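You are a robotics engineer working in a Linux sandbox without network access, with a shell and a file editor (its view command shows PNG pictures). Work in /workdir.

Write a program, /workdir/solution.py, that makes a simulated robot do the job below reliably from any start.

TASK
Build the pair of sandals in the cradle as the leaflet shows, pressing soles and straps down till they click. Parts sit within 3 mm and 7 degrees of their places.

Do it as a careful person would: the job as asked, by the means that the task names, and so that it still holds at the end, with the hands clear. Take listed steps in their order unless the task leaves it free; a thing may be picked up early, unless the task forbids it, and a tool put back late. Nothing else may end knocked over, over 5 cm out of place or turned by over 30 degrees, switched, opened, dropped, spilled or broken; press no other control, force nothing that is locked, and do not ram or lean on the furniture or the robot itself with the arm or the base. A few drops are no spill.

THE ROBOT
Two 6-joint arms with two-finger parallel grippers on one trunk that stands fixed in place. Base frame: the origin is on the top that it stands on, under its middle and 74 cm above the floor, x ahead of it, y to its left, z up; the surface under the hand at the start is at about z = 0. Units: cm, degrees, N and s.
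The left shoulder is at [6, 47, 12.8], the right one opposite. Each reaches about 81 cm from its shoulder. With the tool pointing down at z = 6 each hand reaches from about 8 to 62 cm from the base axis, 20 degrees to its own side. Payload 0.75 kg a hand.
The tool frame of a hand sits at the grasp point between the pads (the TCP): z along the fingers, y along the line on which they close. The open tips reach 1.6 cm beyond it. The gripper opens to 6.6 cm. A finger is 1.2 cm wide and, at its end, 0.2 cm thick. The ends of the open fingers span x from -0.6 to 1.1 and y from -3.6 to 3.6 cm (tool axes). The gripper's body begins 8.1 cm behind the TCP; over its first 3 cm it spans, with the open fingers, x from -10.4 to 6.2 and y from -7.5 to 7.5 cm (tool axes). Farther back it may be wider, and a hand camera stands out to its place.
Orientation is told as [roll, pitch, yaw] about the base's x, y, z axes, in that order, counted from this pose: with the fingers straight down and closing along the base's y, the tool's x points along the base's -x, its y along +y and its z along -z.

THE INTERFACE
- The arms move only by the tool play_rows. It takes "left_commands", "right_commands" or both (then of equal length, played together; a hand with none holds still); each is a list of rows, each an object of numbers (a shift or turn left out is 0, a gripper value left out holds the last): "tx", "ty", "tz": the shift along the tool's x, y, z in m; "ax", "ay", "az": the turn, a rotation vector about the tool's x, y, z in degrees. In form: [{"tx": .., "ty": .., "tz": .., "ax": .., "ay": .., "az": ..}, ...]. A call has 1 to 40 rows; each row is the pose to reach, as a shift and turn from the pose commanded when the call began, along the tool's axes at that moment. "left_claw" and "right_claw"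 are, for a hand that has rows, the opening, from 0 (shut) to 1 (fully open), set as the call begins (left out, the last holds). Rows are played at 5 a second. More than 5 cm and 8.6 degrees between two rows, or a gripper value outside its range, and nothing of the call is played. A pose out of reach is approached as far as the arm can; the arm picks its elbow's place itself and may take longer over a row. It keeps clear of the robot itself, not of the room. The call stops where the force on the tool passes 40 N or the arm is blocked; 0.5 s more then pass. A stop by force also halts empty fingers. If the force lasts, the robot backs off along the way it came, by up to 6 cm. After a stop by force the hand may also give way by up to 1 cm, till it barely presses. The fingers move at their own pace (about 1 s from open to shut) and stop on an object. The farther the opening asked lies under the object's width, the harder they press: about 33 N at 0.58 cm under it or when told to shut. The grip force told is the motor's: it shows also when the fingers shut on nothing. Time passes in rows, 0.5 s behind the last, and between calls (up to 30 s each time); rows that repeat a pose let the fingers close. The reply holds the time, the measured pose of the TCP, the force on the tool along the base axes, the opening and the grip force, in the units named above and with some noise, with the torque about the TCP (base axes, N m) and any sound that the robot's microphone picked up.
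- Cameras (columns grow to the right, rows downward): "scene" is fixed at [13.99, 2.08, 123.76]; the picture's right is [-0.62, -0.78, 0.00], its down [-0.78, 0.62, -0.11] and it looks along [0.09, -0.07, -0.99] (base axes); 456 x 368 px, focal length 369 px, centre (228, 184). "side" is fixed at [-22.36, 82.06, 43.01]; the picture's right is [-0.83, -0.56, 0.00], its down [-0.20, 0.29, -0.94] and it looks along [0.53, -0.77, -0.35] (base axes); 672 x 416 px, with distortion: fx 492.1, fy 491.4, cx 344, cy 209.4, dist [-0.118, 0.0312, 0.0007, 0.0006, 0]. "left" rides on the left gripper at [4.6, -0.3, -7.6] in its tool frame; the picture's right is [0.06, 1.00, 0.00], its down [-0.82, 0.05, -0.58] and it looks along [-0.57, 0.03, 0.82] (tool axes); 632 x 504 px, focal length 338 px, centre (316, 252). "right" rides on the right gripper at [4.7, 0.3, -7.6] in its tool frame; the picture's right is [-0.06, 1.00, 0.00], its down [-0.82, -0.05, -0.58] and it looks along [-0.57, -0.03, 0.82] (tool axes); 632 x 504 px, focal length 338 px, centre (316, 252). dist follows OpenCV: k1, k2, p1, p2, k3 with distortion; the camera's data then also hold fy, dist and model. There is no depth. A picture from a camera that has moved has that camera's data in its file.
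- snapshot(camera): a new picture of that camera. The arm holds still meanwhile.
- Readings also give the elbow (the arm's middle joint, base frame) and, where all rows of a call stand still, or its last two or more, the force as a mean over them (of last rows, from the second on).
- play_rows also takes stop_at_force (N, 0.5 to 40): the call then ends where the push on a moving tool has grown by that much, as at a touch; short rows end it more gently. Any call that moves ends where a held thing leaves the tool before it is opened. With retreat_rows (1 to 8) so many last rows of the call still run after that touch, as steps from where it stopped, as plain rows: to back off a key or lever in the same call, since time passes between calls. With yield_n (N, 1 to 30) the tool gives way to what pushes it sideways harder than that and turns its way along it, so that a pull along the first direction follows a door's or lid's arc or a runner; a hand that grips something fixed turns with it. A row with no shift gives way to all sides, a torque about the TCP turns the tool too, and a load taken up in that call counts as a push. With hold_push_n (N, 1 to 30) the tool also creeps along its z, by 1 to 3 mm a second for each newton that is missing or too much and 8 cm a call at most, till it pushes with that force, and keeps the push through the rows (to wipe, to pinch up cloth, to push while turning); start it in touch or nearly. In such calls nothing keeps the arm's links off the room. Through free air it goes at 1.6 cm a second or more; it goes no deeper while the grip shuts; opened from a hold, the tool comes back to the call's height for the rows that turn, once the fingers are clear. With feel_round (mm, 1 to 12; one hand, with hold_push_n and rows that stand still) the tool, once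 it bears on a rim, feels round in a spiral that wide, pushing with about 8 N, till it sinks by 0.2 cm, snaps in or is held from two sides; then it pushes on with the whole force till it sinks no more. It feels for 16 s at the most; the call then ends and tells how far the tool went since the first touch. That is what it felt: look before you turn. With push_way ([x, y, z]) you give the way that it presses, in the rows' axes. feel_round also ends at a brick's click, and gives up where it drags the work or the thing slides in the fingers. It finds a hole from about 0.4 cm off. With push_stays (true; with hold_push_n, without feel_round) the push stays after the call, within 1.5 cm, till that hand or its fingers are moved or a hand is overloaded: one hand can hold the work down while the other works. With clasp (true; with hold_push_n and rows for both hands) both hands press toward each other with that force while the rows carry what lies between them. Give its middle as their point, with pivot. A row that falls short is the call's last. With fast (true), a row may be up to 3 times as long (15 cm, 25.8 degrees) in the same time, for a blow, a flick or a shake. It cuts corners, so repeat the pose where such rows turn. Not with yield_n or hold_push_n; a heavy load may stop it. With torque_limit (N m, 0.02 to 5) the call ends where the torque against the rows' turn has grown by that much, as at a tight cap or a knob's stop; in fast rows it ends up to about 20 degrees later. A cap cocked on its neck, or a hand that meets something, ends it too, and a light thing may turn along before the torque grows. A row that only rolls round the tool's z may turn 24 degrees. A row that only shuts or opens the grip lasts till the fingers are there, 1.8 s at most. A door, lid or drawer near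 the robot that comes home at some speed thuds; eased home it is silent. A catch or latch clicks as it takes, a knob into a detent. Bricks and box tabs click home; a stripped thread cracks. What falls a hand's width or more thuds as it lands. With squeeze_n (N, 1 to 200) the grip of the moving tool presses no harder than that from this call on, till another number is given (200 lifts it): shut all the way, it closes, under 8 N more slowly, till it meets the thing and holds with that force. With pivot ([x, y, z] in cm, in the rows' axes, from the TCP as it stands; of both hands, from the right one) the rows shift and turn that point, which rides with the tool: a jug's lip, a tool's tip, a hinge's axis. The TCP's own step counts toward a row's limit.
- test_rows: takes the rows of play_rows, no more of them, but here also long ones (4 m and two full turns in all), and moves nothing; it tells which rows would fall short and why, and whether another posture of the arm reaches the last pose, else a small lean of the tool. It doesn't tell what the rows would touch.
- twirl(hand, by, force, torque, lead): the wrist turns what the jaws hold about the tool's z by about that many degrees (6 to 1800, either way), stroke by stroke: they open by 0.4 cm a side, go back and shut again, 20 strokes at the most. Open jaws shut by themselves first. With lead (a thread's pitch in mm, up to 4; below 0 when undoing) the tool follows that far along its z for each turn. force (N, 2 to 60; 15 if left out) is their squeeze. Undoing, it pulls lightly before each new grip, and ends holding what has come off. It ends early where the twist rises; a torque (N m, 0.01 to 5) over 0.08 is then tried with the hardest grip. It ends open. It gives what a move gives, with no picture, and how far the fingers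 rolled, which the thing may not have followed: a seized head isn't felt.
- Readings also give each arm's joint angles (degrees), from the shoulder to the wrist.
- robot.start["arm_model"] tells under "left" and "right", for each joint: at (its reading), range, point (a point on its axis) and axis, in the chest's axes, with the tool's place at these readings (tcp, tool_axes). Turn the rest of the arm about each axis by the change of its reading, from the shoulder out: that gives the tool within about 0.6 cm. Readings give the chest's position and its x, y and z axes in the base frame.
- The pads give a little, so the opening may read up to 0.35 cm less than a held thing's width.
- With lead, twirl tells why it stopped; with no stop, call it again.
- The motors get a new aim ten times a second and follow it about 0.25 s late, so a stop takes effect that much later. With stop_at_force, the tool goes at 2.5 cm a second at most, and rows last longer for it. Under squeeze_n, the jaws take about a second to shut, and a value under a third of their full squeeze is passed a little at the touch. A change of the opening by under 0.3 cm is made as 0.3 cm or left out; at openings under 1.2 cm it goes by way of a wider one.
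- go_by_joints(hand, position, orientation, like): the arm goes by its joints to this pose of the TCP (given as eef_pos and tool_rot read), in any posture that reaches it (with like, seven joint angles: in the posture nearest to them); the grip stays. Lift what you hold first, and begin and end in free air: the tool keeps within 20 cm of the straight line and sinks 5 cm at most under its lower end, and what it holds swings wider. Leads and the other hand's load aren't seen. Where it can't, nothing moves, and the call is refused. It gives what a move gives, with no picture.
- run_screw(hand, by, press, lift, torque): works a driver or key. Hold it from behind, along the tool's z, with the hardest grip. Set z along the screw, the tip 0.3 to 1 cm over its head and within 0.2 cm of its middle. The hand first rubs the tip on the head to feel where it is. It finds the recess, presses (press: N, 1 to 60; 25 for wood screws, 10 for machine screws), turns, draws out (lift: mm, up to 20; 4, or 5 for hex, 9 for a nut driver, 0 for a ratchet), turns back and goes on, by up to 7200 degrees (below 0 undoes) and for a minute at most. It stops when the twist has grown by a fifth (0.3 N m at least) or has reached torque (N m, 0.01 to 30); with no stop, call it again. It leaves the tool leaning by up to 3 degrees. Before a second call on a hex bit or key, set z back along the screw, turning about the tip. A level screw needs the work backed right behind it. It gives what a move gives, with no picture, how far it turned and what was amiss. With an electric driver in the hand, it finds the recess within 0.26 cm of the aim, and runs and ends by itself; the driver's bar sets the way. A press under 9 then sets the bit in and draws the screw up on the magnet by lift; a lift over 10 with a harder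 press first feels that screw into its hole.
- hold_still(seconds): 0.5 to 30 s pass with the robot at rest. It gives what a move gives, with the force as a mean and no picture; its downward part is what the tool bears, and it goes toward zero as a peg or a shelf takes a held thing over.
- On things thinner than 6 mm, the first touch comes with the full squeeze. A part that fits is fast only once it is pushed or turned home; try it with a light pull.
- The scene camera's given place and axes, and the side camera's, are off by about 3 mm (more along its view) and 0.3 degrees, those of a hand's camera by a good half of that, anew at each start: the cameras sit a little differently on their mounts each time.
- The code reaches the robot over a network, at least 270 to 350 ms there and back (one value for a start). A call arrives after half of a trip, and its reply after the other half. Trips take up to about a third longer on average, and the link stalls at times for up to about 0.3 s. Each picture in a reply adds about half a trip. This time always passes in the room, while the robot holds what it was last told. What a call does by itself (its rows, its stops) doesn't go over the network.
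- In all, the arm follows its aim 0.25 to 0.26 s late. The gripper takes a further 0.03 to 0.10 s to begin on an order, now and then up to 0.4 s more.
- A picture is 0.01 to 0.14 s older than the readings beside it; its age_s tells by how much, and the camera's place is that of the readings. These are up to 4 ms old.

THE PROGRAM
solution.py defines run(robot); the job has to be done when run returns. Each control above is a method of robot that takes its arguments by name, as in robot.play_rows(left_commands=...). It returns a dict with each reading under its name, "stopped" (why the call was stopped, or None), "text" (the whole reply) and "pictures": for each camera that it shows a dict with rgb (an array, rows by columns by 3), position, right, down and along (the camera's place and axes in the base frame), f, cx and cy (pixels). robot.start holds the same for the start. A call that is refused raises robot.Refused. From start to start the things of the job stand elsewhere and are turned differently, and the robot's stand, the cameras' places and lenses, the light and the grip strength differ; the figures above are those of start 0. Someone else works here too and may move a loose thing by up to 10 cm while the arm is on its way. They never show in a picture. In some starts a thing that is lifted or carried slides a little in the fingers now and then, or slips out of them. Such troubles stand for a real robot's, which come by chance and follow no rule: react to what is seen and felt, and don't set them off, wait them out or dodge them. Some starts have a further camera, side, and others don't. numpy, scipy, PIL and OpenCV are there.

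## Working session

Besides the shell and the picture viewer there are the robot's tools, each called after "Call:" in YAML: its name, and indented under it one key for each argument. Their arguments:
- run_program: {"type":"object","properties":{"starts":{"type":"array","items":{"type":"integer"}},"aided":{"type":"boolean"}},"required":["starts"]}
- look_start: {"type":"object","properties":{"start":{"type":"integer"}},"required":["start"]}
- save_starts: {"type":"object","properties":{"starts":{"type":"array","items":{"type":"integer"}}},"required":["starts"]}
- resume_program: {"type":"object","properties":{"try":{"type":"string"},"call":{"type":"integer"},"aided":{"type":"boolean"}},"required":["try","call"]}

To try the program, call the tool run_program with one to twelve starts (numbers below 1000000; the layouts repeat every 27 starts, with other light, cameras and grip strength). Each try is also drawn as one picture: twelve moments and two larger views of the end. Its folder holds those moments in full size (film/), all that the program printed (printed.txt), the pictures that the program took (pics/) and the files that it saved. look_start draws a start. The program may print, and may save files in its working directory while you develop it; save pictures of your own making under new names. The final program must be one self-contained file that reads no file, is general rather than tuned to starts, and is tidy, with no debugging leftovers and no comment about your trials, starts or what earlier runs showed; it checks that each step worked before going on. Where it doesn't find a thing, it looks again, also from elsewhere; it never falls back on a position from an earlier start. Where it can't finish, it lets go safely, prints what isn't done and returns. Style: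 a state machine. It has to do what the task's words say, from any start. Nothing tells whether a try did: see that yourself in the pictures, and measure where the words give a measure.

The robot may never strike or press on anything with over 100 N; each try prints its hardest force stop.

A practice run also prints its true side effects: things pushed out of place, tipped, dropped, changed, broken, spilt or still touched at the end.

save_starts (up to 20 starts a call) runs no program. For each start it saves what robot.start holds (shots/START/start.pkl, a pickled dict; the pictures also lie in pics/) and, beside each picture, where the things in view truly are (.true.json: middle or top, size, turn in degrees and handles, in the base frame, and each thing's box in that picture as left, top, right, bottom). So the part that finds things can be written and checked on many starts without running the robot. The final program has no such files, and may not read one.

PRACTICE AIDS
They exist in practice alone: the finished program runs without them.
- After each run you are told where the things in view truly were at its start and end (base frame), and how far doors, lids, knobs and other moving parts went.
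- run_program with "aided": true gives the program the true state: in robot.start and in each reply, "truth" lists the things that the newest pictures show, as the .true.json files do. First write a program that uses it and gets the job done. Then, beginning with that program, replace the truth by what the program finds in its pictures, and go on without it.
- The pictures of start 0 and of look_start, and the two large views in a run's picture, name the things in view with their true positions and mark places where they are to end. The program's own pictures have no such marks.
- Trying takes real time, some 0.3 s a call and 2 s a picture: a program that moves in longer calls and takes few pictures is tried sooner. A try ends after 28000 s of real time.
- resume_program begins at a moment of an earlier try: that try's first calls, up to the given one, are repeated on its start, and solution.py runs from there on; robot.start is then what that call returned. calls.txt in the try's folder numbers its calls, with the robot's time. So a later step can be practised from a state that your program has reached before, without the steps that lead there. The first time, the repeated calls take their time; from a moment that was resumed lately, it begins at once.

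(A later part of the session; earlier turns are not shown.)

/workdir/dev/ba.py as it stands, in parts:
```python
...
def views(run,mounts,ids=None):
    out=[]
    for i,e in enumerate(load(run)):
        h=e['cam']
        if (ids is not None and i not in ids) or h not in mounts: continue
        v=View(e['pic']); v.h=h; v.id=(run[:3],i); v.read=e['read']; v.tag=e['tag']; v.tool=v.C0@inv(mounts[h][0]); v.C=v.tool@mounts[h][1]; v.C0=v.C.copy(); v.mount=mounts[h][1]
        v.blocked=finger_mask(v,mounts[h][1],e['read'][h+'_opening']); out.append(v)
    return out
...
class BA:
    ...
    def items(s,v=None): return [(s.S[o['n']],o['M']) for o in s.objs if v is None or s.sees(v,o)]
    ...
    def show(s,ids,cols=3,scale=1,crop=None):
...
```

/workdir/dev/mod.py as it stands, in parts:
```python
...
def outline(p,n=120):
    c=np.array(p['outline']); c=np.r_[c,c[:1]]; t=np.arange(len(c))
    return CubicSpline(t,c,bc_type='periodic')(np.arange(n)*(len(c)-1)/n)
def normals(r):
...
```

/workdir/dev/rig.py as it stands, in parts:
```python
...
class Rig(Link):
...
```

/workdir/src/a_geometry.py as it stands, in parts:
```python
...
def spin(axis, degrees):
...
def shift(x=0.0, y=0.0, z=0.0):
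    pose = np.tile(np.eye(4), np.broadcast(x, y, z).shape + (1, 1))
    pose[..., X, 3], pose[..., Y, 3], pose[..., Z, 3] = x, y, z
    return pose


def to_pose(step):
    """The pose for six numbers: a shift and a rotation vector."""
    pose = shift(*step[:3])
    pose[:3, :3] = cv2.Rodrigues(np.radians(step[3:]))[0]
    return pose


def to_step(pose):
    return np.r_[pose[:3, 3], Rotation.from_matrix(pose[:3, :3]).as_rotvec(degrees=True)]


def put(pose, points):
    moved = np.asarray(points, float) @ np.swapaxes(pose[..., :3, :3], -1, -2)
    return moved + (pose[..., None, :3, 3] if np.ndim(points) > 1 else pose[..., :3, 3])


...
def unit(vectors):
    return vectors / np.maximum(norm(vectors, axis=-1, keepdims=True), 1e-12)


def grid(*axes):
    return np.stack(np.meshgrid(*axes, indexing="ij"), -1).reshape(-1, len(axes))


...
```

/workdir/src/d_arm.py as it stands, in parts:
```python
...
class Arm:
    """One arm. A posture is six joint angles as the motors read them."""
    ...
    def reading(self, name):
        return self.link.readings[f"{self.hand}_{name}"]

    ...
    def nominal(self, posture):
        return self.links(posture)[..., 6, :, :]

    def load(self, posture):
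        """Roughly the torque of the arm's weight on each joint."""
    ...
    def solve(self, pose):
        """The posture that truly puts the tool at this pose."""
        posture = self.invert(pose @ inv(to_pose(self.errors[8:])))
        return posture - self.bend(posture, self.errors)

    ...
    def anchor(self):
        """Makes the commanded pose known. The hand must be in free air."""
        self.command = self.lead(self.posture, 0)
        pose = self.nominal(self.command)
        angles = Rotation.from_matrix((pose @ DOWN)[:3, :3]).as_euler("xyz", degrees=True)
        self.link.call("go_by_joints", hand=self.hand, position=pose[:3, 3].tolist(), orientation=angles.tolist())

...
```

View /workdir/pics/a.png

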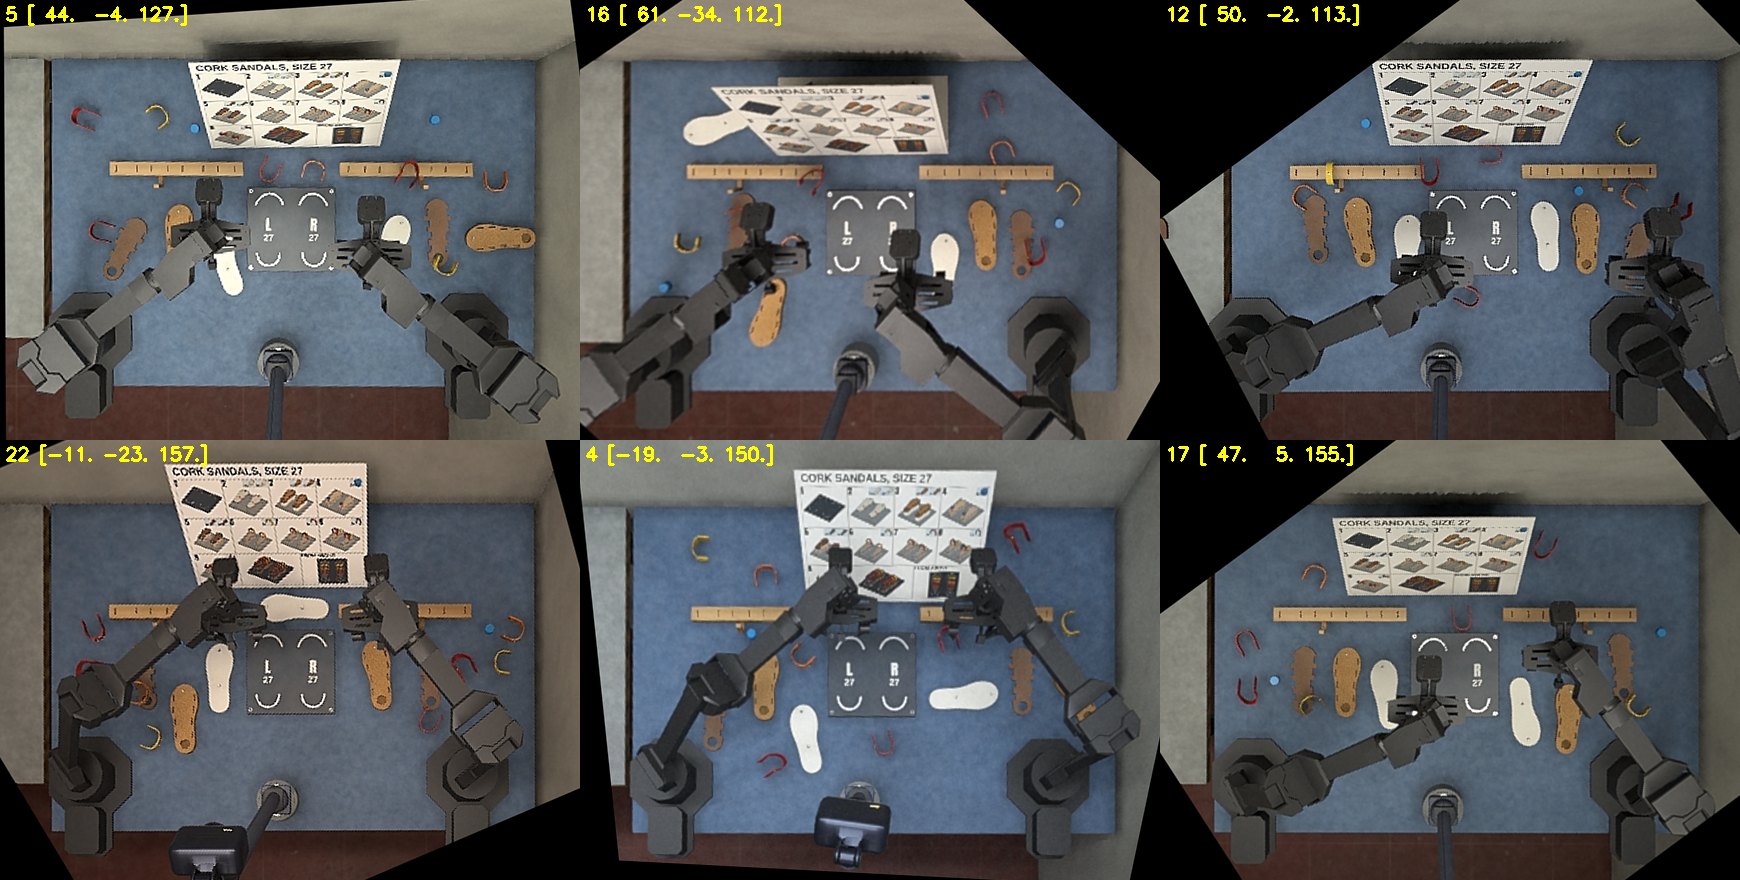

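```bash
cd /workdir; cat > src/b_shapes.py <<'E'
from a_geometry import *
# -------------------------------------------------------------------- shapes

WHITE, CORK, BROWN, BLUE, YELLOW, ORANGE, RED, BENCH, GREY = range(9)


def circle(x, y, radius, count=24):
    angle = np.arange(count) * 2 * np.pi / count
    return np.c_[x + radius * np.cos(angle), y + radius * np.sin(angle)]


def box(x, y, half_x, half_y):
    return np.array([[-1, -1], [1, -1], [1, 1], [-1, 1]]) * [half_x, half_y] + [x, y]


def level(ring, z):
    return np.c_[ring, np.broadcast_to(z, len(ring))]


def spline(points, count, closed=False):
    """Points along a smooth curve, and the normals to their right."""
    points = np.r_[points, points[:1]] if closed else points
    curve = CubicSpline(np.arange(len(points)), points, bc_type="periodic" if closed else "not-a-knot")
    along = np.linspace(0, len(points) - 1, count, endpoint=not closed)
    return curve(along), unit(curve(along, 1))[:, ::-1] * [1, -1]


class Shape:
    """A body made of prisms, with points along its edges and the two faces that meet at each."""

    def __init__(self, paint):
        self.paint, self.prisms, self.solids = paint, [], []
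        self.edges, self.cloud = np.zeros((0, 4, 3)), np.zeros((0, 3))

    def add_edges(self, starts, ends, faces, others, frame):
        counts = np.round(norm(ends - starts, axis=1) / 0.3 + 0.25).astype(int)
        which = np.repeat(np.arange(len(starts)), counts)
        part = np.concatenate([(np.arange(count) + 0.5) / max(count, 1) for count in counts])[:, None]
        edges = np.stack([starts[which] + (ends - starts)[which] * part, unit(ends - starts)[which],
                          faces[which], others[which]], 1) @ frame[:3, :3].T
        self.edges = np.r_[self.edges, edges]

    def add_walls(self, rings, frame=np.eye(4), hole=False, foot=True):
        """Adds the edges of a wall that runs through rings, from the lowest up."""
        rings = np.array(rings)
        if (cv2.contourArea(rings[0, :, :2].astype("f4"), True) > 0) == hole:
            rings = rings[:, ::-1]
        ahead = np.roll(rings, -1, 1)
        walls = unit(np.cross((ahead - rings)[:-1] + (ahead - rings)[1:], np.diff(rings, axis=0)))
        top = np.tile([0, 0, 1.0], (rings.shape[1], 1))
        faces = [-top, *walls, top]
        for k in range(0 if foot else 1, len(rings)):
            self.add_edges(rings[k], ahead[k], faces[k + 1], faces[k], frame)
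        for k in range(len(walls) if foot and not hole else 0):
            self.add_edges(rings[k], rings[k + 1], walls[k], np.roll(walls[k], 1, 0), frame)

    def add_mark(self, ring, z):
        top = np.tile([0, 0, 1.0], (len(ring), 1))
        self.add_edges(level(ring, z), level(np.roll(ring, -1, 0), z), top, top, np.eye(4))

    def add_solid(self, ring, low, high, frame=np.eye(4), holes=()):
        self.prisms.append([put(frame, np.array([level(r, low), level(r, high)])) for r in (ring, *holes)])
        first, last = np.r_[ring.min(0) - 0.05, np.min(low)], np.r_[ring.max(0) + 0.05, np.max(high)]
        mask = np.zeros(np.ceil((last - first) * 40).astype(int)[1::-1] + 1, np.uint8)
        cv2.fillPoly(mask, [np.round((r - first[:2]) * 640).astype(np.int32) for r in (ring, *holes)], 1, shift=4)
        inside = np.argwhere(mask[::8, ::8])[:, ::-1] / 5 + first[:2]
        heights = np.linspace(first[Z], last[Z], 2 if len(inside) > 600 else int((last - first)[Z] / 0.22) + 2)
        self.cloud = np.r_[self.cloud, put(frame, np.concatenate([level(np.r_[inside, ring], z) for z in heights]))]
        self.solids.append((inv(frame), first, last, cv2.erode(mask, np.ones((3, 3), np.uint8)) > 0))

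    def add_prism(self, ring, low, high, frame=np.eye(4), holes=(), foot=True):
        for outline in (ring, *holes):
            self.add_walls([level(outline, low), level(outline, high)], frame, outline is not ring, foot)
        self.add_solid(ring, low, high, frame, holes)

    def hides(self, eye, points):
        """Which of the points the body hides from the eye, all in its own axes."""
        hidden = np.zeros(len(points), bool)
        for frame, first, last, mask in self.solids:
            start = put(frame, eye)
            rays = put(frame, points) - start + 1e-9
            walls = (np.array([first, last])[:, None] - start) / rays
            enter, leave = np.maximum(walls.min(0).max(1), 0), np.minimum(walls.max(0).min(1), 1)
            k = np.flatnonzero((leave > enter) & ~hidden)
            if len(k):
                count = int(np.clip(((leave - enter)[k] * norm(rays[k, :2], axis=1)).max() / 0.12, 3, 48))
                spots = start[:2] + np.linspace(enter[k], leave[k], count)[..., None] * rays[k, :2]
                cells = np.rint((spots - first[:2]) * 40).astype(int).clip(0, np.array(mask.shape[::-1]) - 1)
                hidden[k] = mask[cells[..., Y], cells[..., X]].any(0)
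        return hidden

    def draw(self, canvas, project, pose):
        """Fills the body's silhouette."""
        for prism in self.prisms:
            rings = [np.round(np.clip(project(put(pose, ends)), -4000, 4000) * 16).astype(np.int32) for ends in prism]
            for end in (0, 1):
                cv2.fillPoly(canvas, [ring[end] for ring in rings], 1, shift=4)
            low, high = rings[0]
            for wall in np.stack([low, high, np.roll(high, 1, 0), np.roll(low, 1, 0)], 1):
                cv2.fillConvexPoly(canvas, wall, 1, shift=4)
        return canvas


# The left sole, toes toward +x; the right one is its mirror image.
SOLE = np.array([
    [-8.576, -0.048], [-8.019, -1.504], [-6.85, -2.236], [-5.42, -2.43], [-3.925, -2.36], [-2.022, -2.294],
    [-0.712, -2.347], [0.845, -2.672], [2.741, -3.212], [4.037, -3.364], [5.351, -3.331], [6.95, -2.8],
    [8.177, -1.674], [8.576, -0.132], [8.049, 1.37], [6.958, 2.434], [5.706, 3.072], [4.133, 3.363],
    [2.423, 3.329], [1.031, 3.116], [-0.622, 2.831], [-2.043, 2.698], [-3.832, 2.628], [-5.084, 2.604],
    [-6.732, 2.382], [-8.097, 1.511]])
# The pairs of slots: middle x and y, half the distance between the two, length.
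SLOTS = {"heel strap": (-3.946, 0.14, 2.02, 1.508), "ankle strap": (-0.68, 0.215, 2.052, 1.707),
         "middle strap": (2.242, 0.181, 2.542, 1.707), "toe strap": (5.164, -0.113, 2.601, 1.707)}
# The middle line of an arched strap, as y and z from the top of a leg to the crown.
ARCHES = {"toe strap": [(2.601, 1.578), (2.534, 2.317), (2.17, 3.093), (1.277, 3.702), (0, 3.872)],
          "middle strap": [(2.542, 1.832), (2.484, 2.8), (2.103, 3.767), (1.229, 4.466), (0, 4.643)],
          "ankle strap": [(2.052, 1.906), (2.162, 3.283), (1.905, 4.526), (1.153, 5.387), (0, 5.625)]}
LOOP = [(-0.67, 2.024), (-1.807, 1.93), (-3.009, 1.636), (-4.0, 0.905), (-4.341, 0)]
PLATE, OUTSOLE, MIDSOLE, FOOTBED = 1.17, 0.88, 1.4, 0.7
POCKET, PEGS = (-6.27, 0.05), ((-1.99, 0.05), (6.88, 0.05))
ACROSS = spin(Z, 90) @ spin(X, 90)


def make_outsole(side):
    shape = Shape(WHITE)
    shape.add_prism(spline(SOLE, 78, True)[0] * [1, side], 0, OUTSOLE)
    for x, y in PEGS:
        shape.add_solid(circle(x, y * side, 0.33, 8), OUTSOLE, OUTSOLE + 0.65)
    return shape


def make_midsole(side):
    shape = Shape(CORK)
    shape.add_prism(spline(SOLE, 78, True)[0] * [1, side], 0, MIDSOLE)
    shape.add_solid(circle(PEGS[1][X], PEGS[1][Y] * side, 0.28, 8), MIDSOLE, MIDSOLE + 0.4)
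    shape.add_mark(circle(*POCKET, 1.21) * [1, side], MIDSOLE)
    for (x, y, half, length), way in itertools.product(SLOTS.values(), (-1, 1)):
        shape.add_mark(box(x, y * side + way * half, length / 2, 0.185), MIDSOLE)
    return shape


def make_footbed(side):
    curve, normals = spline(SOLE, 104, True)
    curve = curve - 0.05 * normals
    rims = []
    for way, rim in ((-1, curve[:53]), (1, np.r_[curve[52:], curve[:1]][::-1])):
        points = rim
        for x, y, half, length in SLOTS.values():
            rear, front = x - length / 2 - 0.06, x + length / 2 + 0.06
            outer, inner = np.interp([rear, front], *rim.T), y + way * (half - 0.245)
            notch = [(rear, outer[0]), (rear, inner), (front, inner), (front, outer[1])]
            points = np.r_[points[points[:, X] < rear - 0.1], notch, points[points[:, X] > front + 0.1]]
        rims.append(points)
    shape = Shape(BROWN)
    shape.add_prism(np.r_[rims[0], rims[1][-2:0:-1]] * [1, side], 0, FOOTBED, holes=[circle(*POCKET, 1.23) * [1, side]])
    return shape


def make_cushion():
    shape = Shape(BLUE)
    shape.add_walls([level(circle(0, 0, r), z) for r, z in ((1.05, 0), (1.167, 0.14), (1.167, 1.41), (1.04, 1.57))])
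    shape.add_solid(circle(0, 0, 1.11), 0.05, 1.52)
    return shape


def arch(name, count):
    half = np.array(ARCHES[name])
    return spline(np.r_[half, half[-2::-1] * [-1, 1]], count)


def make_arch(name, paint):
    line, normals = arch(name, 25)
    half = line[0, 0]
    line = np.r_[[(half, 0), (half, 0.26)], line, [(-half, 0.26), (-half, 0)]]
    normals = np.r_[[(1, 0)] * 3, normals[1:-1], [(-1, 0)] * 3] * np.r_[0.06, [0.14] * 27, 0.06][:, None]
    width = np.tile(np.r_[0.62, [0.775] * 27, 0.62], 2)
    shape = Shape(paint)
    shape.add_prism(np.r_[line + normals, (line - normals)[::-1]], -width, width, ACROSS)
    return shape


def loop(count):
    return spline(np.r_[LOOP, np.array(LOOP)[-2::-1] * [1, -1]], count)


def make_heel_strap():
    shape = Shape(RED)
    width = np.array([0.49, 0.67, 0.67, 0.67, 0.67, 0.49])
    for y in (-2.024, 2.024):
        post = np.c_[y + np.array([0.055, 0.133, 0.133, -0.133, -0.133, -0.055]), [0, 0.29, 5.15, 5.15, 0.29, 0]]
        shape.add_prism(post, -width, width, ACROSS)
    line, normals = loop(21)
    shape.add_prism(np.r_[line + 0.128 * normals, (line - 0.128 * normals)[::-1]], 3.9, 5.09)
    return shape


def seat(side):
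    return shift(-0.016, 5.549 * side, PLATE)


def make_cradle():
    shape = Shape(GREY)
    shape.add_prism(box(0, 0, 10.406, 10.957), 0, PLATE)
    for x, y in box(0, 0, 9.518, 9.989):
        shape.add_mark(circle(x, y, 0.465, 10), PLATE + 0.03)
    curve, normals = spline(SOLE, 500, True)
    for side, (first, last) in itertools.product((1, -1), ((-50, 54), (200, 291))):
        k = np.linspace(first, last, 20).round().astype(int)
        wall = np.r_[curve[k] + 0.575 * normals[k], (curve[k] + 0.109 * normals[k])[::-1]] * [1, side]
        shape.add_prism(wall + seat(side)[:2, 3], PLATE, PLATE + 0.5, foot=False)
    return shape


def make_rack(side):
    shape = Shape(CORK)
    shape.add_prism(box(0, 0, 1.675, 16.4), 0, 1.38)
    shape.add_prism(box(-4.26, 4.1 * side, 0.43, 0.58), 0, 4.12)
    shape.add_prism(box(-2.75, 4.1 * side, 1.08, 0.58), 0, 0.54)
    for y in (-14.36, -10.244, -6.65, -1.545, 2.081, 6.112, 9.679, 14.89):
        shape.add_mark(box(0, y * side, 0.82, 0.187), 1.38)
    return shape


CRADLE = make_cradle()
RACKS = {side: make_rack(side) for side in (1, -1)}

# The hand as convex pieces, in tool axes. A finger's y counts from its pad.
FINGERTIP = np.array([[0.78, 0.03, 1.85], [-0.22, 0, 1.77], [-2.146, 0.537, -3.5], [1.526, 2.069, -2.2]])
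FINGER = [np.r_[FINGERTIP, [[-2.5, 0.62, -4.5], [-2.5, 2.6, -4.5], [2.3, 0.5, -2.9], [1.75, 2.5, -3.0]]],
          np.r_[[(x, y, z) for x, z in circle(1.85, -3.75, 1.05, 10) for y in (0.5, 2.65)],
                grid([-2.4, 2.1], [0.6, 2.7], [-4.4, -5.6])]]
BODY = [grid([-2.4, 2.4], [-6, 6], [-7.8, -5.6]), grid([-2.4, 3.2], [-7.5, 7.5], [-10.6, -7.8]),
        grid([3, 6.3], [-1.6, 1.6], [-10, -6.8]), grid([-2.8, 2.8], [-3, 3], [-22.5, -10.6]),
        np.array([(x, y, z) for x, z in ((-9.2, -8.2), (-10.5, -11.5), (-6.6, -13.3), (-2, -12.5), (-5, -10))
                  for y in (-2.4, 2.4)])]
PAD = np.array([0.28, 0, 1.3])


def fingers(points, opening):
    """The same points on both fingers."""
    points = points + [0, opening / 2, 0]
    return np.array([points, points * [1, -1, 1]])
E
cat > src/c_vision.py <<'E'
from b_shapes import *
# -------------------------------------------------------------------- vision


class View:
    """A picture with the pose of its camera."""

    def __init__(self, picture):
        self.focal, self.centre = picture["f"], np.array([picture["cx"], picture["cy"]]) - 0.5
        self.camera = shift(*picture["position"])
        self.camera[:3, :3] = Rotation.from_matrix(np.c_[picture["right"], picture["down"], picture["along"]]).as_matrix()
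        self.image = cv2.GaussianBlur(np.asarray(picture["rgb"], "f4"), (0, 0), 0.6)
        self.blocked = np.zeros(self.image.shape[:2], bool)

    def pixels(self, points):
        """Where points in the camera's axes show."""
        return points[..., :2] / np.maximum(points[..., 2:], 0.3) * self.focal + self.centre

    def project(self, points):
        return self.pixels(put(inv(self.camera), points))

    def shows(self, pixels):
        size = np.array(self.blocked.shape[::-1])
        cells = np.rint(pixels).astype(int).clip(0, size - 1)
        return ((pixels > 4) & (pixels < size - 5)).all(-1) & ~self.blocked[cells[..., Y], cells[..., X]]

    def block(self, points):
        """Marks the picture as hidden behind the hull of these points, given in the camera's axes."""
        mask = np.zeros(self.blocked.shape, np.uint8)
        cv2.fillConvexPoly(mask, cv2.convexHull(np.clip(self.pixels(points), -4000, 4000).astype(np.int32)), 1)
        self.blocked |= cv2.dilate(mask, np.ones((7, 7), np.uint8)) > 0

    def from_above(self, image, xs, ys, height):
        """The image as it falls on a level plane, with rows along x and columns along y."""
        pixels = self.project(level(grid(xs, ys), height)).reshape(len(xs), len(ys), 2)
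        return cv2.remap(image, pixels.astype("f4"), None, cv2.INTER_LINEAR)

    def outline(self, shape, pose, others):
        """The edge points of a shape that show, with their pixels, normals and weights. Poses are in the camera's axes."""
        points, along, face, other = np.swapaxes(shape.edges, 0, 1)
        sight = unit(inv(pose)[:3, 3] - points)
        front, behind = (sight * face).sum(1), (sight * other).sum(1)
        rim, mark = front * behind < 0, (face == other).all(1) & (face[:, Z] == 1)
        crease = (front > 0) & (behind > 0) & (((face * other).sum(1) < 0.6) | mark)
        seen = put(pose, points)
        k = np.flatnonzero((rim | crease) & (seen[:, Z] > 2) & self.shows(self.pixels(seen)))
        k = k[::len(k) // 500 + 1]
        outside = put(pose, points[k] + 0.04 * unit(face[k] + other[k]) + 0.05 * sight[k])
        free = np.abs((sight[k] * along[k]).sum(1)) < 0.95
        for body, place in others:
            free &= ~body.hides(inv(place)[:3, 3], put(inv(place), outside))
        k = k[free]
        pixels = self.pixels(seen[k])
        normals = unit(self.pixels(put(pose, points[k] + 0.05 * along[k])) - pixels)[:, ::-1] * [1, -1]
        return points[k], pixels, normals, np.where(rim[k] | mark[k], 1, 0.4)

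    def nearest_edges(self, pixels, normals, reach):
        """How far along each normal the picture has an edge; NaN where it has none."""
        if not len(pixels):
            return np.zeros(0)
        steps = np.arange(-reach - 1, reach + 1.01, 0.5)
        lines = pixels[:, None] + steps[:, None] * normals[:, None]
        colours = sum(cv2.remap(self.image, (lines + side * normals[:, None, ::-1] * [1, -1]).astype("f4"), None,
                                cv2.INTER_LINEAR, borderMode=cv2.BORDER_REPLICATE) for side in (-1, 0, 1)) / 3
        change = colours[:, 2:] - colours[:, :-2]
        strength = np.sqrt(change.mean(2) ** 2 + 4 * change.var(2))
        before, here, after = strength[:, :-2], strength[:, 1:-1], strength[:, 2:]
        share = here / (strength.max(1, keepdims=True) + 1e-6)
        peaks = (here > before) & (here >= after) & (here > 4) & (share > 0.25)
        places = steps[2:-2] + 0.25 * (before - after) / np.minimum(before - 2 * here + after, -1e-6)
        best = np.where(peaks, (np.abs(places) + 0.5) / (share + 1e-6), np.inf).argmin(1)
        return np.where(peaks, places, np.nan)[np.arange(len(best)), best]

    def swivel(self, bodies, reach=56):
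        """The turn of the camera that best lays the edges of these bodies on the picture."""
        scene = [(shape, inv(self.camera) @ pose) for shape, pose in bodies]
        _, pixels, normals, _ = map(np.concatenate, zip(*(self.outline(shape, pose, scene) for shape, pose in scene)))
        soft = cv2.GaussianBlur(self.image, (0, 0), 1.8).mean(2)
        slopes = np.dstack([cv2.Sobel(soft, -1, 1, 0), cv2.Sobel(soft, -1, 0, 1)]) * ~self.blocked[..., None] / 8
        every = len(pixels) // 350 + 1
        rays = level((pixels[::every] - self.centre) / self.focal, 1)

        def best_of(turns):
            turned = rays @ Rotation.from_rotvec(turns, degrees=True).as_matrix()
            cells = np.rint(self.pixels(turned)).astype(int).clip(0, np.array(soft.shape[::-1]) - 1)
            across = np.abs((slopes[cells[..., Y], cells[..., X]] * normals[::every]).sum(-1))
            scores = np.minimum(across, 8).sum(1)
            return scores.max(), turns[scores.argmax()]

        pans = np.degrees(np.arange(-reach, reach + 1, 3) / self.focal)
        turn = max((best_of(grid(pans, pans, [roll])) for roll in np.arange(-9, 9.1, 1.5)), key=lambda found: found[0])[1]
        return to_pose(np.r_[0, 0, 0, best_of(turn + grid(*[np.linspace(-0.6, 0.6, 7)] * 3))[1]])


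def settle(misses, guess, slack, scale, rounds=3):
    """Robust least squares: guess is improved so that misses(guess) gets small, each number within its slack of 0."""
    for _ in range(rounds):
        errors, weights = misses(guess)
        slopes = np.array([misses(guess + nudge)[0] - errors for nudge in np.diag(slack * 0.02)]) / 0.02
        weighted = slopes * weights / (1 + (errors / scale) ** 2) ** 2
        guess = guess - slack * np.linalg.solve(weighted @ slopes.T + np.eye(len(slack)), weighted @ errors + guess / slack)
    return guess


def align(views, scenes, slack, reaches, guess=None, fitted=None):
    """Fits numbers to the edges in the views.

    scenes(numbers) gives for each view a list of shapes with their poses in the camera's axes. The first `fitted`
    of them are fitted; the rest only hide. Returns the numbers and, per view, how many edge points show and fit.
    """
    slack = np.asarray(slack, float)
    guess = np.zeros(len(slack)) if guess is None else guess
    for reach in reaches:
        matches = []
        for i, (view, scene) in enumerate(zip(views, scenes(guess))):
            for j, (shape, pose) in enumerate(scene[:fitted]):
                points, pixels, normals, weights = view.outline(shape, pose, scene)
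                offsets = view.nearest_edges(pixels, normals, reach)
                targets = (pixels * normals).sum(1) + np.nan_to_num(offsets)
                matches.append((i, j, points, normals, targets, weights * np.isfinite(offsets)))
        owners, weights = np.concatenate([[m[0]] * len(m[2]) for m in matches]), np.concatenate([m[5] for m in matches])

        def misses(numbers):
            placed = scenes(numbers)
            return np.concatenate([(views[i].pixels(put(placed[i][j][1], points)) * normals).sum(1) - targets
                                   for i, j, points, normals, targets, _ in matches]), weights * 0.5

        guess = settle(misses, guess, slack, 0.4 * reach + 0.2)
    good = (np.abs(misses(guess)[0]) < 1.2) & (weights > 0)
    return guess, np.array([((owners == i).sum(), good[owners == i].sum()) for i in range(len(views))])


def fit_lens(view, told, opening):
    """Where the hand's camera sits in the tool's axes, from the edges of the open fingers."""
    lines = ((0, 1, np.linspace(0.2, 0.8, 8)), (1, 2, np.linspace(0.04, 0.85, 25)), (0, 3, np.linspace(0.04, 0.6, 18)))
    points, ahead = (fingers(np.concatenate([FINGERTIP[a] + np.outer(parts + more, FINGERTIP[b] - FINGERTIP[a])
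                                             for a, b, parts in lines]), opening).reshape(-1, 3) for more in (0, 0.02))

    def seen(numbers, what):
        return view.pixels(put(inv(told @ to_pose(numbers)), what))

    guess = np.zeros(6)
    for reach in (18, 12, 8, 4, 2):
        pixels = seen(guess, points)
        normals = unit(seen(guess, ahead) - pixels)[:, ::-1] * [1, -1]
        offsets = view.nearest_edges(pixels, normals, reach)
        found = np.isfinite(offsets) & view.shows(pixels)

        def misses(numbers):
            return ((seen(numbers, points) - pixels) * normals).sum(1) - np.nan_to_num(offsets), found

        guess = settle(misses, guess, np.array([0.2, 0.2, 0.3, 0.12, 0.12, 0.12]), 0.6 * reach)
    return told @ to_pose(guess), (found & (np.abs(misses(guess)[0]) < 1.2)).mean()
E
cat > /tmp/t.py <<'E'
import sys,time; sys.path[:0]=['/workdir/dev','/workdir/src']
t=time.time()
from rig import *
from c_vision import *
print(time.time()-t)
for n,s in dict(o=make_outsole(1),m=make_midsole(1),f=make_footbed(1),c=make_cushion(),t=make_arch('toe strap',YELLOW),h=make_heel_strap(),cr=CRADLE,r=RACKS[1]).items(): print(n,len(s.edges),len(s.cloud))
for s in range(27):
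    d=pickle.load(open(f'/workdir/shots/{s}/start.pkl','rb'))
    class R: start=d
    o=f'{s} '
    for h in('left','right'):
        a=Arm(Rig(R),h); v=View(d['pictures'][h]); told=inv(a.nominal(a.posture))@v.camera; L,q=fit_lens(v,told,a.reading('opening')); o+=f'{told[:3,3]} {L[:3,3]} {to_step(inv(told)@L)[3:]} {q:.2f} | '
    print(o)
E
python3 /tmp/t.py
```

```text
0.4950242042541504
o 548 4780
m 836 4680
f 731 3828
c 240 976
t 466 1188
h 524 1261
cr 938 25064
r 752 6424
0 [ 4.57 -0.37 -7.52] [ 4.76 -0.19 -7.81] [0.   0.1  0.06] 1.00 | [ 4.62  0.33 -7.63] [ 4.42  0.3  -7.33] [-0.02 -0.07  0.2 ] 1.00 | 
1 [ 4.74 -0.18 -7.5 ] [ 4.52 -0.26 -7.3 ] [ 0.01  0.1  -0.04] 0.98 | [ 4.73  0.2  -7.62] [ 4.72  0.2  -7.66] [-0.01 -0.06  0.12] 0.99 | 
2 [ 4.59 -0.16 -7.47] [ 4.58 -0.37 -7.35] [-0.04  0.03  0.17] 0.99 | [ 4.74  0.32 -7.58] [ 4.61  0.29 -7.44] [ 0.01 -0.03 -0.02] 0.99 | 
3 [ 4.56 -0.23 -7.52] [ 4.72 -0.08 -7.19] [0.   0.04 0.19] 1.00 | [ 4.66  0.33 -7.62] [ 4.71  0.17 -7.33] [ 0.05 -0.03  0.16] 1.00 | 
4 [ 4.72 -0.27 -7.5 ] [ 4.74 -0.53 -7.63] [-0.    0.   -0.06] 1.00 | [ 4.71  0.19 -7.6 ] [ 4.58  0.46 -7.4 ] [-0.02 -0.04 -0.02] 0.99 | 
5 [ 4.59 -0.22 -7.56] [ 4.54 -0.47 -7.23] [0.04 0.06 0.12] 0.99 | [ 4.74  0.31 -7.59] [ 4.23  0.34 -7.34] [-0.01 -0.08  0.08] 1.00 | 
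6 [ 4.71 -0.33 -7.53] [ 4.54 -0.09 -7.45] [-0.02  0.06 -0.14] 0.99 | [ 4.64  0.24 -7.61] [ 4.42  0.11 -7.41] [-0.05 -0.09 -0.04] 1.00 | 
7 [ 4.73 -0.31 -7.52] [ 4.82 -0.47 -7.51] [0.01 0.03 0.13] 1.00 | [ 4.65  0.22 -7.61] [ 4.63  0.28 -7.31] [ 0.02 -0.1  -0.08] 1.00 | 
8 [ 4.59 -0.21 -7.53] [ 4.69 -0.38 -7.73] [0.02 0.1  0.07] 1.00 | [ 4.73  0.32 -7.62] [ 4.55  0.26 -7.57] [ 0.01 -0.07  0.07] 1.00 | 
9 [ 4.79 -0.29 -7.48] [ 4.79 -0.5  -7.43] [0.03 0.08 0.14] 0.97 | [ 4.66  0.18 -7.63] [ 4.78  0.16 -7.78] [ 0.02 -0.02  0.19] 1.00 | 
10 [ 4.69 -0.35 -7.51] [ 4.71 -0.13 -7.77] [ 0.    0.07 -0.12] 1.00 | [ 4.62  0.23 -7.61] [ 4.79  0.44 -7.62] [-0.01 -0.03  0.04] 0.98 | 
11 [ 4.71 -0.17 -7.51] [ 4.82 -0.02 -7.6 ] [0.   0.1  0.03] 1.00 | [ 4.72  0.28 -7.6 ] [ 4.65  0.21 -7.56] [ 0.04 -0.02  0.2 ] 0.99 | 
12 [ 4.56 -0.25 -7.51] [ 4.66 -0.3  -7.53] [0.01 0.01 0.01] 1.00 | [ 4.64  0.37 -7.61] [ 4.8   0.22 -7.33] [ 0.04 -0.08 -0.01] 0.99 | 
13 [ 4.58 -0.3  -7.54] [ 4.65 -0.38 -7.36] [0.02 0.05 0.05] 0.99 | [ 4.65  0.33 -7.64] [ 4.67  0.3  -7.54] [-0.01 -0.07  0.19] 1.00 | 
14 [ 4.61 -0.17 -7.51] [ 4.63 -0.15 -7.48] [-0.03  0.06  0.05] 1.00 | [ 4.7   0.34 -7.62] [ 4.8   0.14 -7.85] [ 0.03 -0.08  0.07] 1.00 | 
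15 [ 4.57 -0.3  -7.52] [ 4.42 -0.39 -7.38] [ 0.03  0.03 -0.02] 1.00 | [ 4.61  0.3  -7.64] [ 4.63  0.23 -7.21] [ 0.02 -0.08  0.06] 1.00 | 
16 [ 4.57 -0.29 -7.53] [ 4.53 -0.22 -7.5 ] [-0.02  0.03 -0.05] 1.00 | [ 4.63  0.3  -7.62] [ 4.38  0.42 -7.27] [ 0.03 -0.01 -0.  ] 1.00 | 
17 [ 4.59 -0.22 -7.5 ] [ 4.52 -0.17 -7.4 ] [-0.03  0.06 -0.02] 0.99 | [ 4.71  0.35 -7.6 ] [ 4.7   0.19 -7.79] [-0.01 -0.12  0.08] 1.00 | 
18 [ 4.76 -0.34 -7.48] [ 4.66 -0.2  -7.33] [ 0.    0.08 -0.11] 0.99 | [ 4.62  0.16 -7.64] [ 4.65  0.19 -7.36] [-0.01 -0.06 -0.11] 1.00 | 
19 [ 4.73 -0.19 -7.47] [ 4.6  -0.17 -7.68] [ 0.03  0.05 -0.05] 0.98 | [ 4.71  0.23 -7.63] [ 4.76  0.34 -7.73] [ 0.03 -0.05  0.04] 1.00 | 
20 [ 4.64 -0.17 -7.51] [ 4.41 -0.34 -7.11] [-0.03  0.03  0.12] 0.99 | [ 4.72  0.32 -7.62] [ 4.38  0.34 -7.36] [ 0.02  0.02 -0.13] 1.00 | 
21 [ 4.69 -0.19 -7.51] [ 4.23 -0.3  -6.94] [-0.02  0.03 -0.1 ] 0.99 | [ 4.71  0.29 -7.59] [ 4.72  0.21 -7.57] [-0.01 -0.1  -0.07] 1.00 | 
22 [ 4.53 -0.26 -7.51] [ 4.57 -0.22 -7.51] [ 0.06  0.07 -0.05] 0.97 | [ 4.68  0.34 -7.61] [ 4.59  0.36 -7.51] [ 0.02 -0.01 -0.08] 0.99 | 
23 [ 4.65 -0.16 -7.51] [ 4.73 -0.35 -7.61] [-0.03  0.05 -0.04] 1.00 | [ 4.73  0.27 -7.63] [ 4.53  0.27 -7.78] [-0.03 -0.03 -0.19] 1.00 | 
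24 [ 4.76 -0.34 -7.5 ] [ 4.77 -0.25 -7.75] [-0.03  0.05  0.06] 0.98 | [ 4.67  0.19 -7.62] [ 4.56  0.2  -7.37] [-0.01 -0.1   0.01] 1.00 | 
25 [ 4.54 -0.26 -7.5 ] [ 4.37 -0.35 -7.5 ] [-0.    0.07 -0.04] 1.00 | [ 4.66  0.35 -7.64] [ 4.3   0.22 -7.3 ] [-0.01 -0.07 -0.1 ] 0.99 | 
26 [ 4.72 -0.32 -7.52] [ 4.7  -0.39 -7.6 ] [-0.01  0.08 -0.07] 1.00 | [ 4.65  0.19 -7.62] [ 4.77  0.53 -7.61] [-0.   -0.02 -0.1 ] 1.00 | 
```

```bash
cd /workdir; ls; ls src dev; wc -l src/*.py dev/*.py
```

```text
dev
pics
runs
shots
solution.py
src
start0
tab.py
dev:
__pycache__
arm.py
ba.py
ba1.pkl
ba1.py
ba2.pkl
ba2.py
ba3.pkl
ba3.py
ba4.pkl
ba4.py
cal0.pkl
crop.py
eng.py
fing.py
fing2.py
fr.py
hy.py
init.py
kin.py
mod.py
par0.json
rect.py
rig.py
sheet.py

src:
__pycache__
a_geometry.py
b_shapes.py
c_vision.py
d_arm.py
   75 src/a_geometry.py
  242 src/b_shapes.py
  153 src/c_vision.py
  186 src/d_arm.py
   86 dev/arm.py
  124 dev/ba.py
   23 dev/ba1.py
   14 dev/ba2.py
   43 dev/ba3.py
   23 dev/ba4.py
   12 dev/crop.py
  121 dev/eng.py
   13 dev/fing.py
   53 dev/fing2.py
   21 dev/fr.py
   17 dev/hy.py
   26 dev/init.py
   85 dev/kin.py
   73 dev/mod.py
   15 dev/rect.py
   31 dev/rig.py
   12 dev/sheet.py
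 1448 total
```

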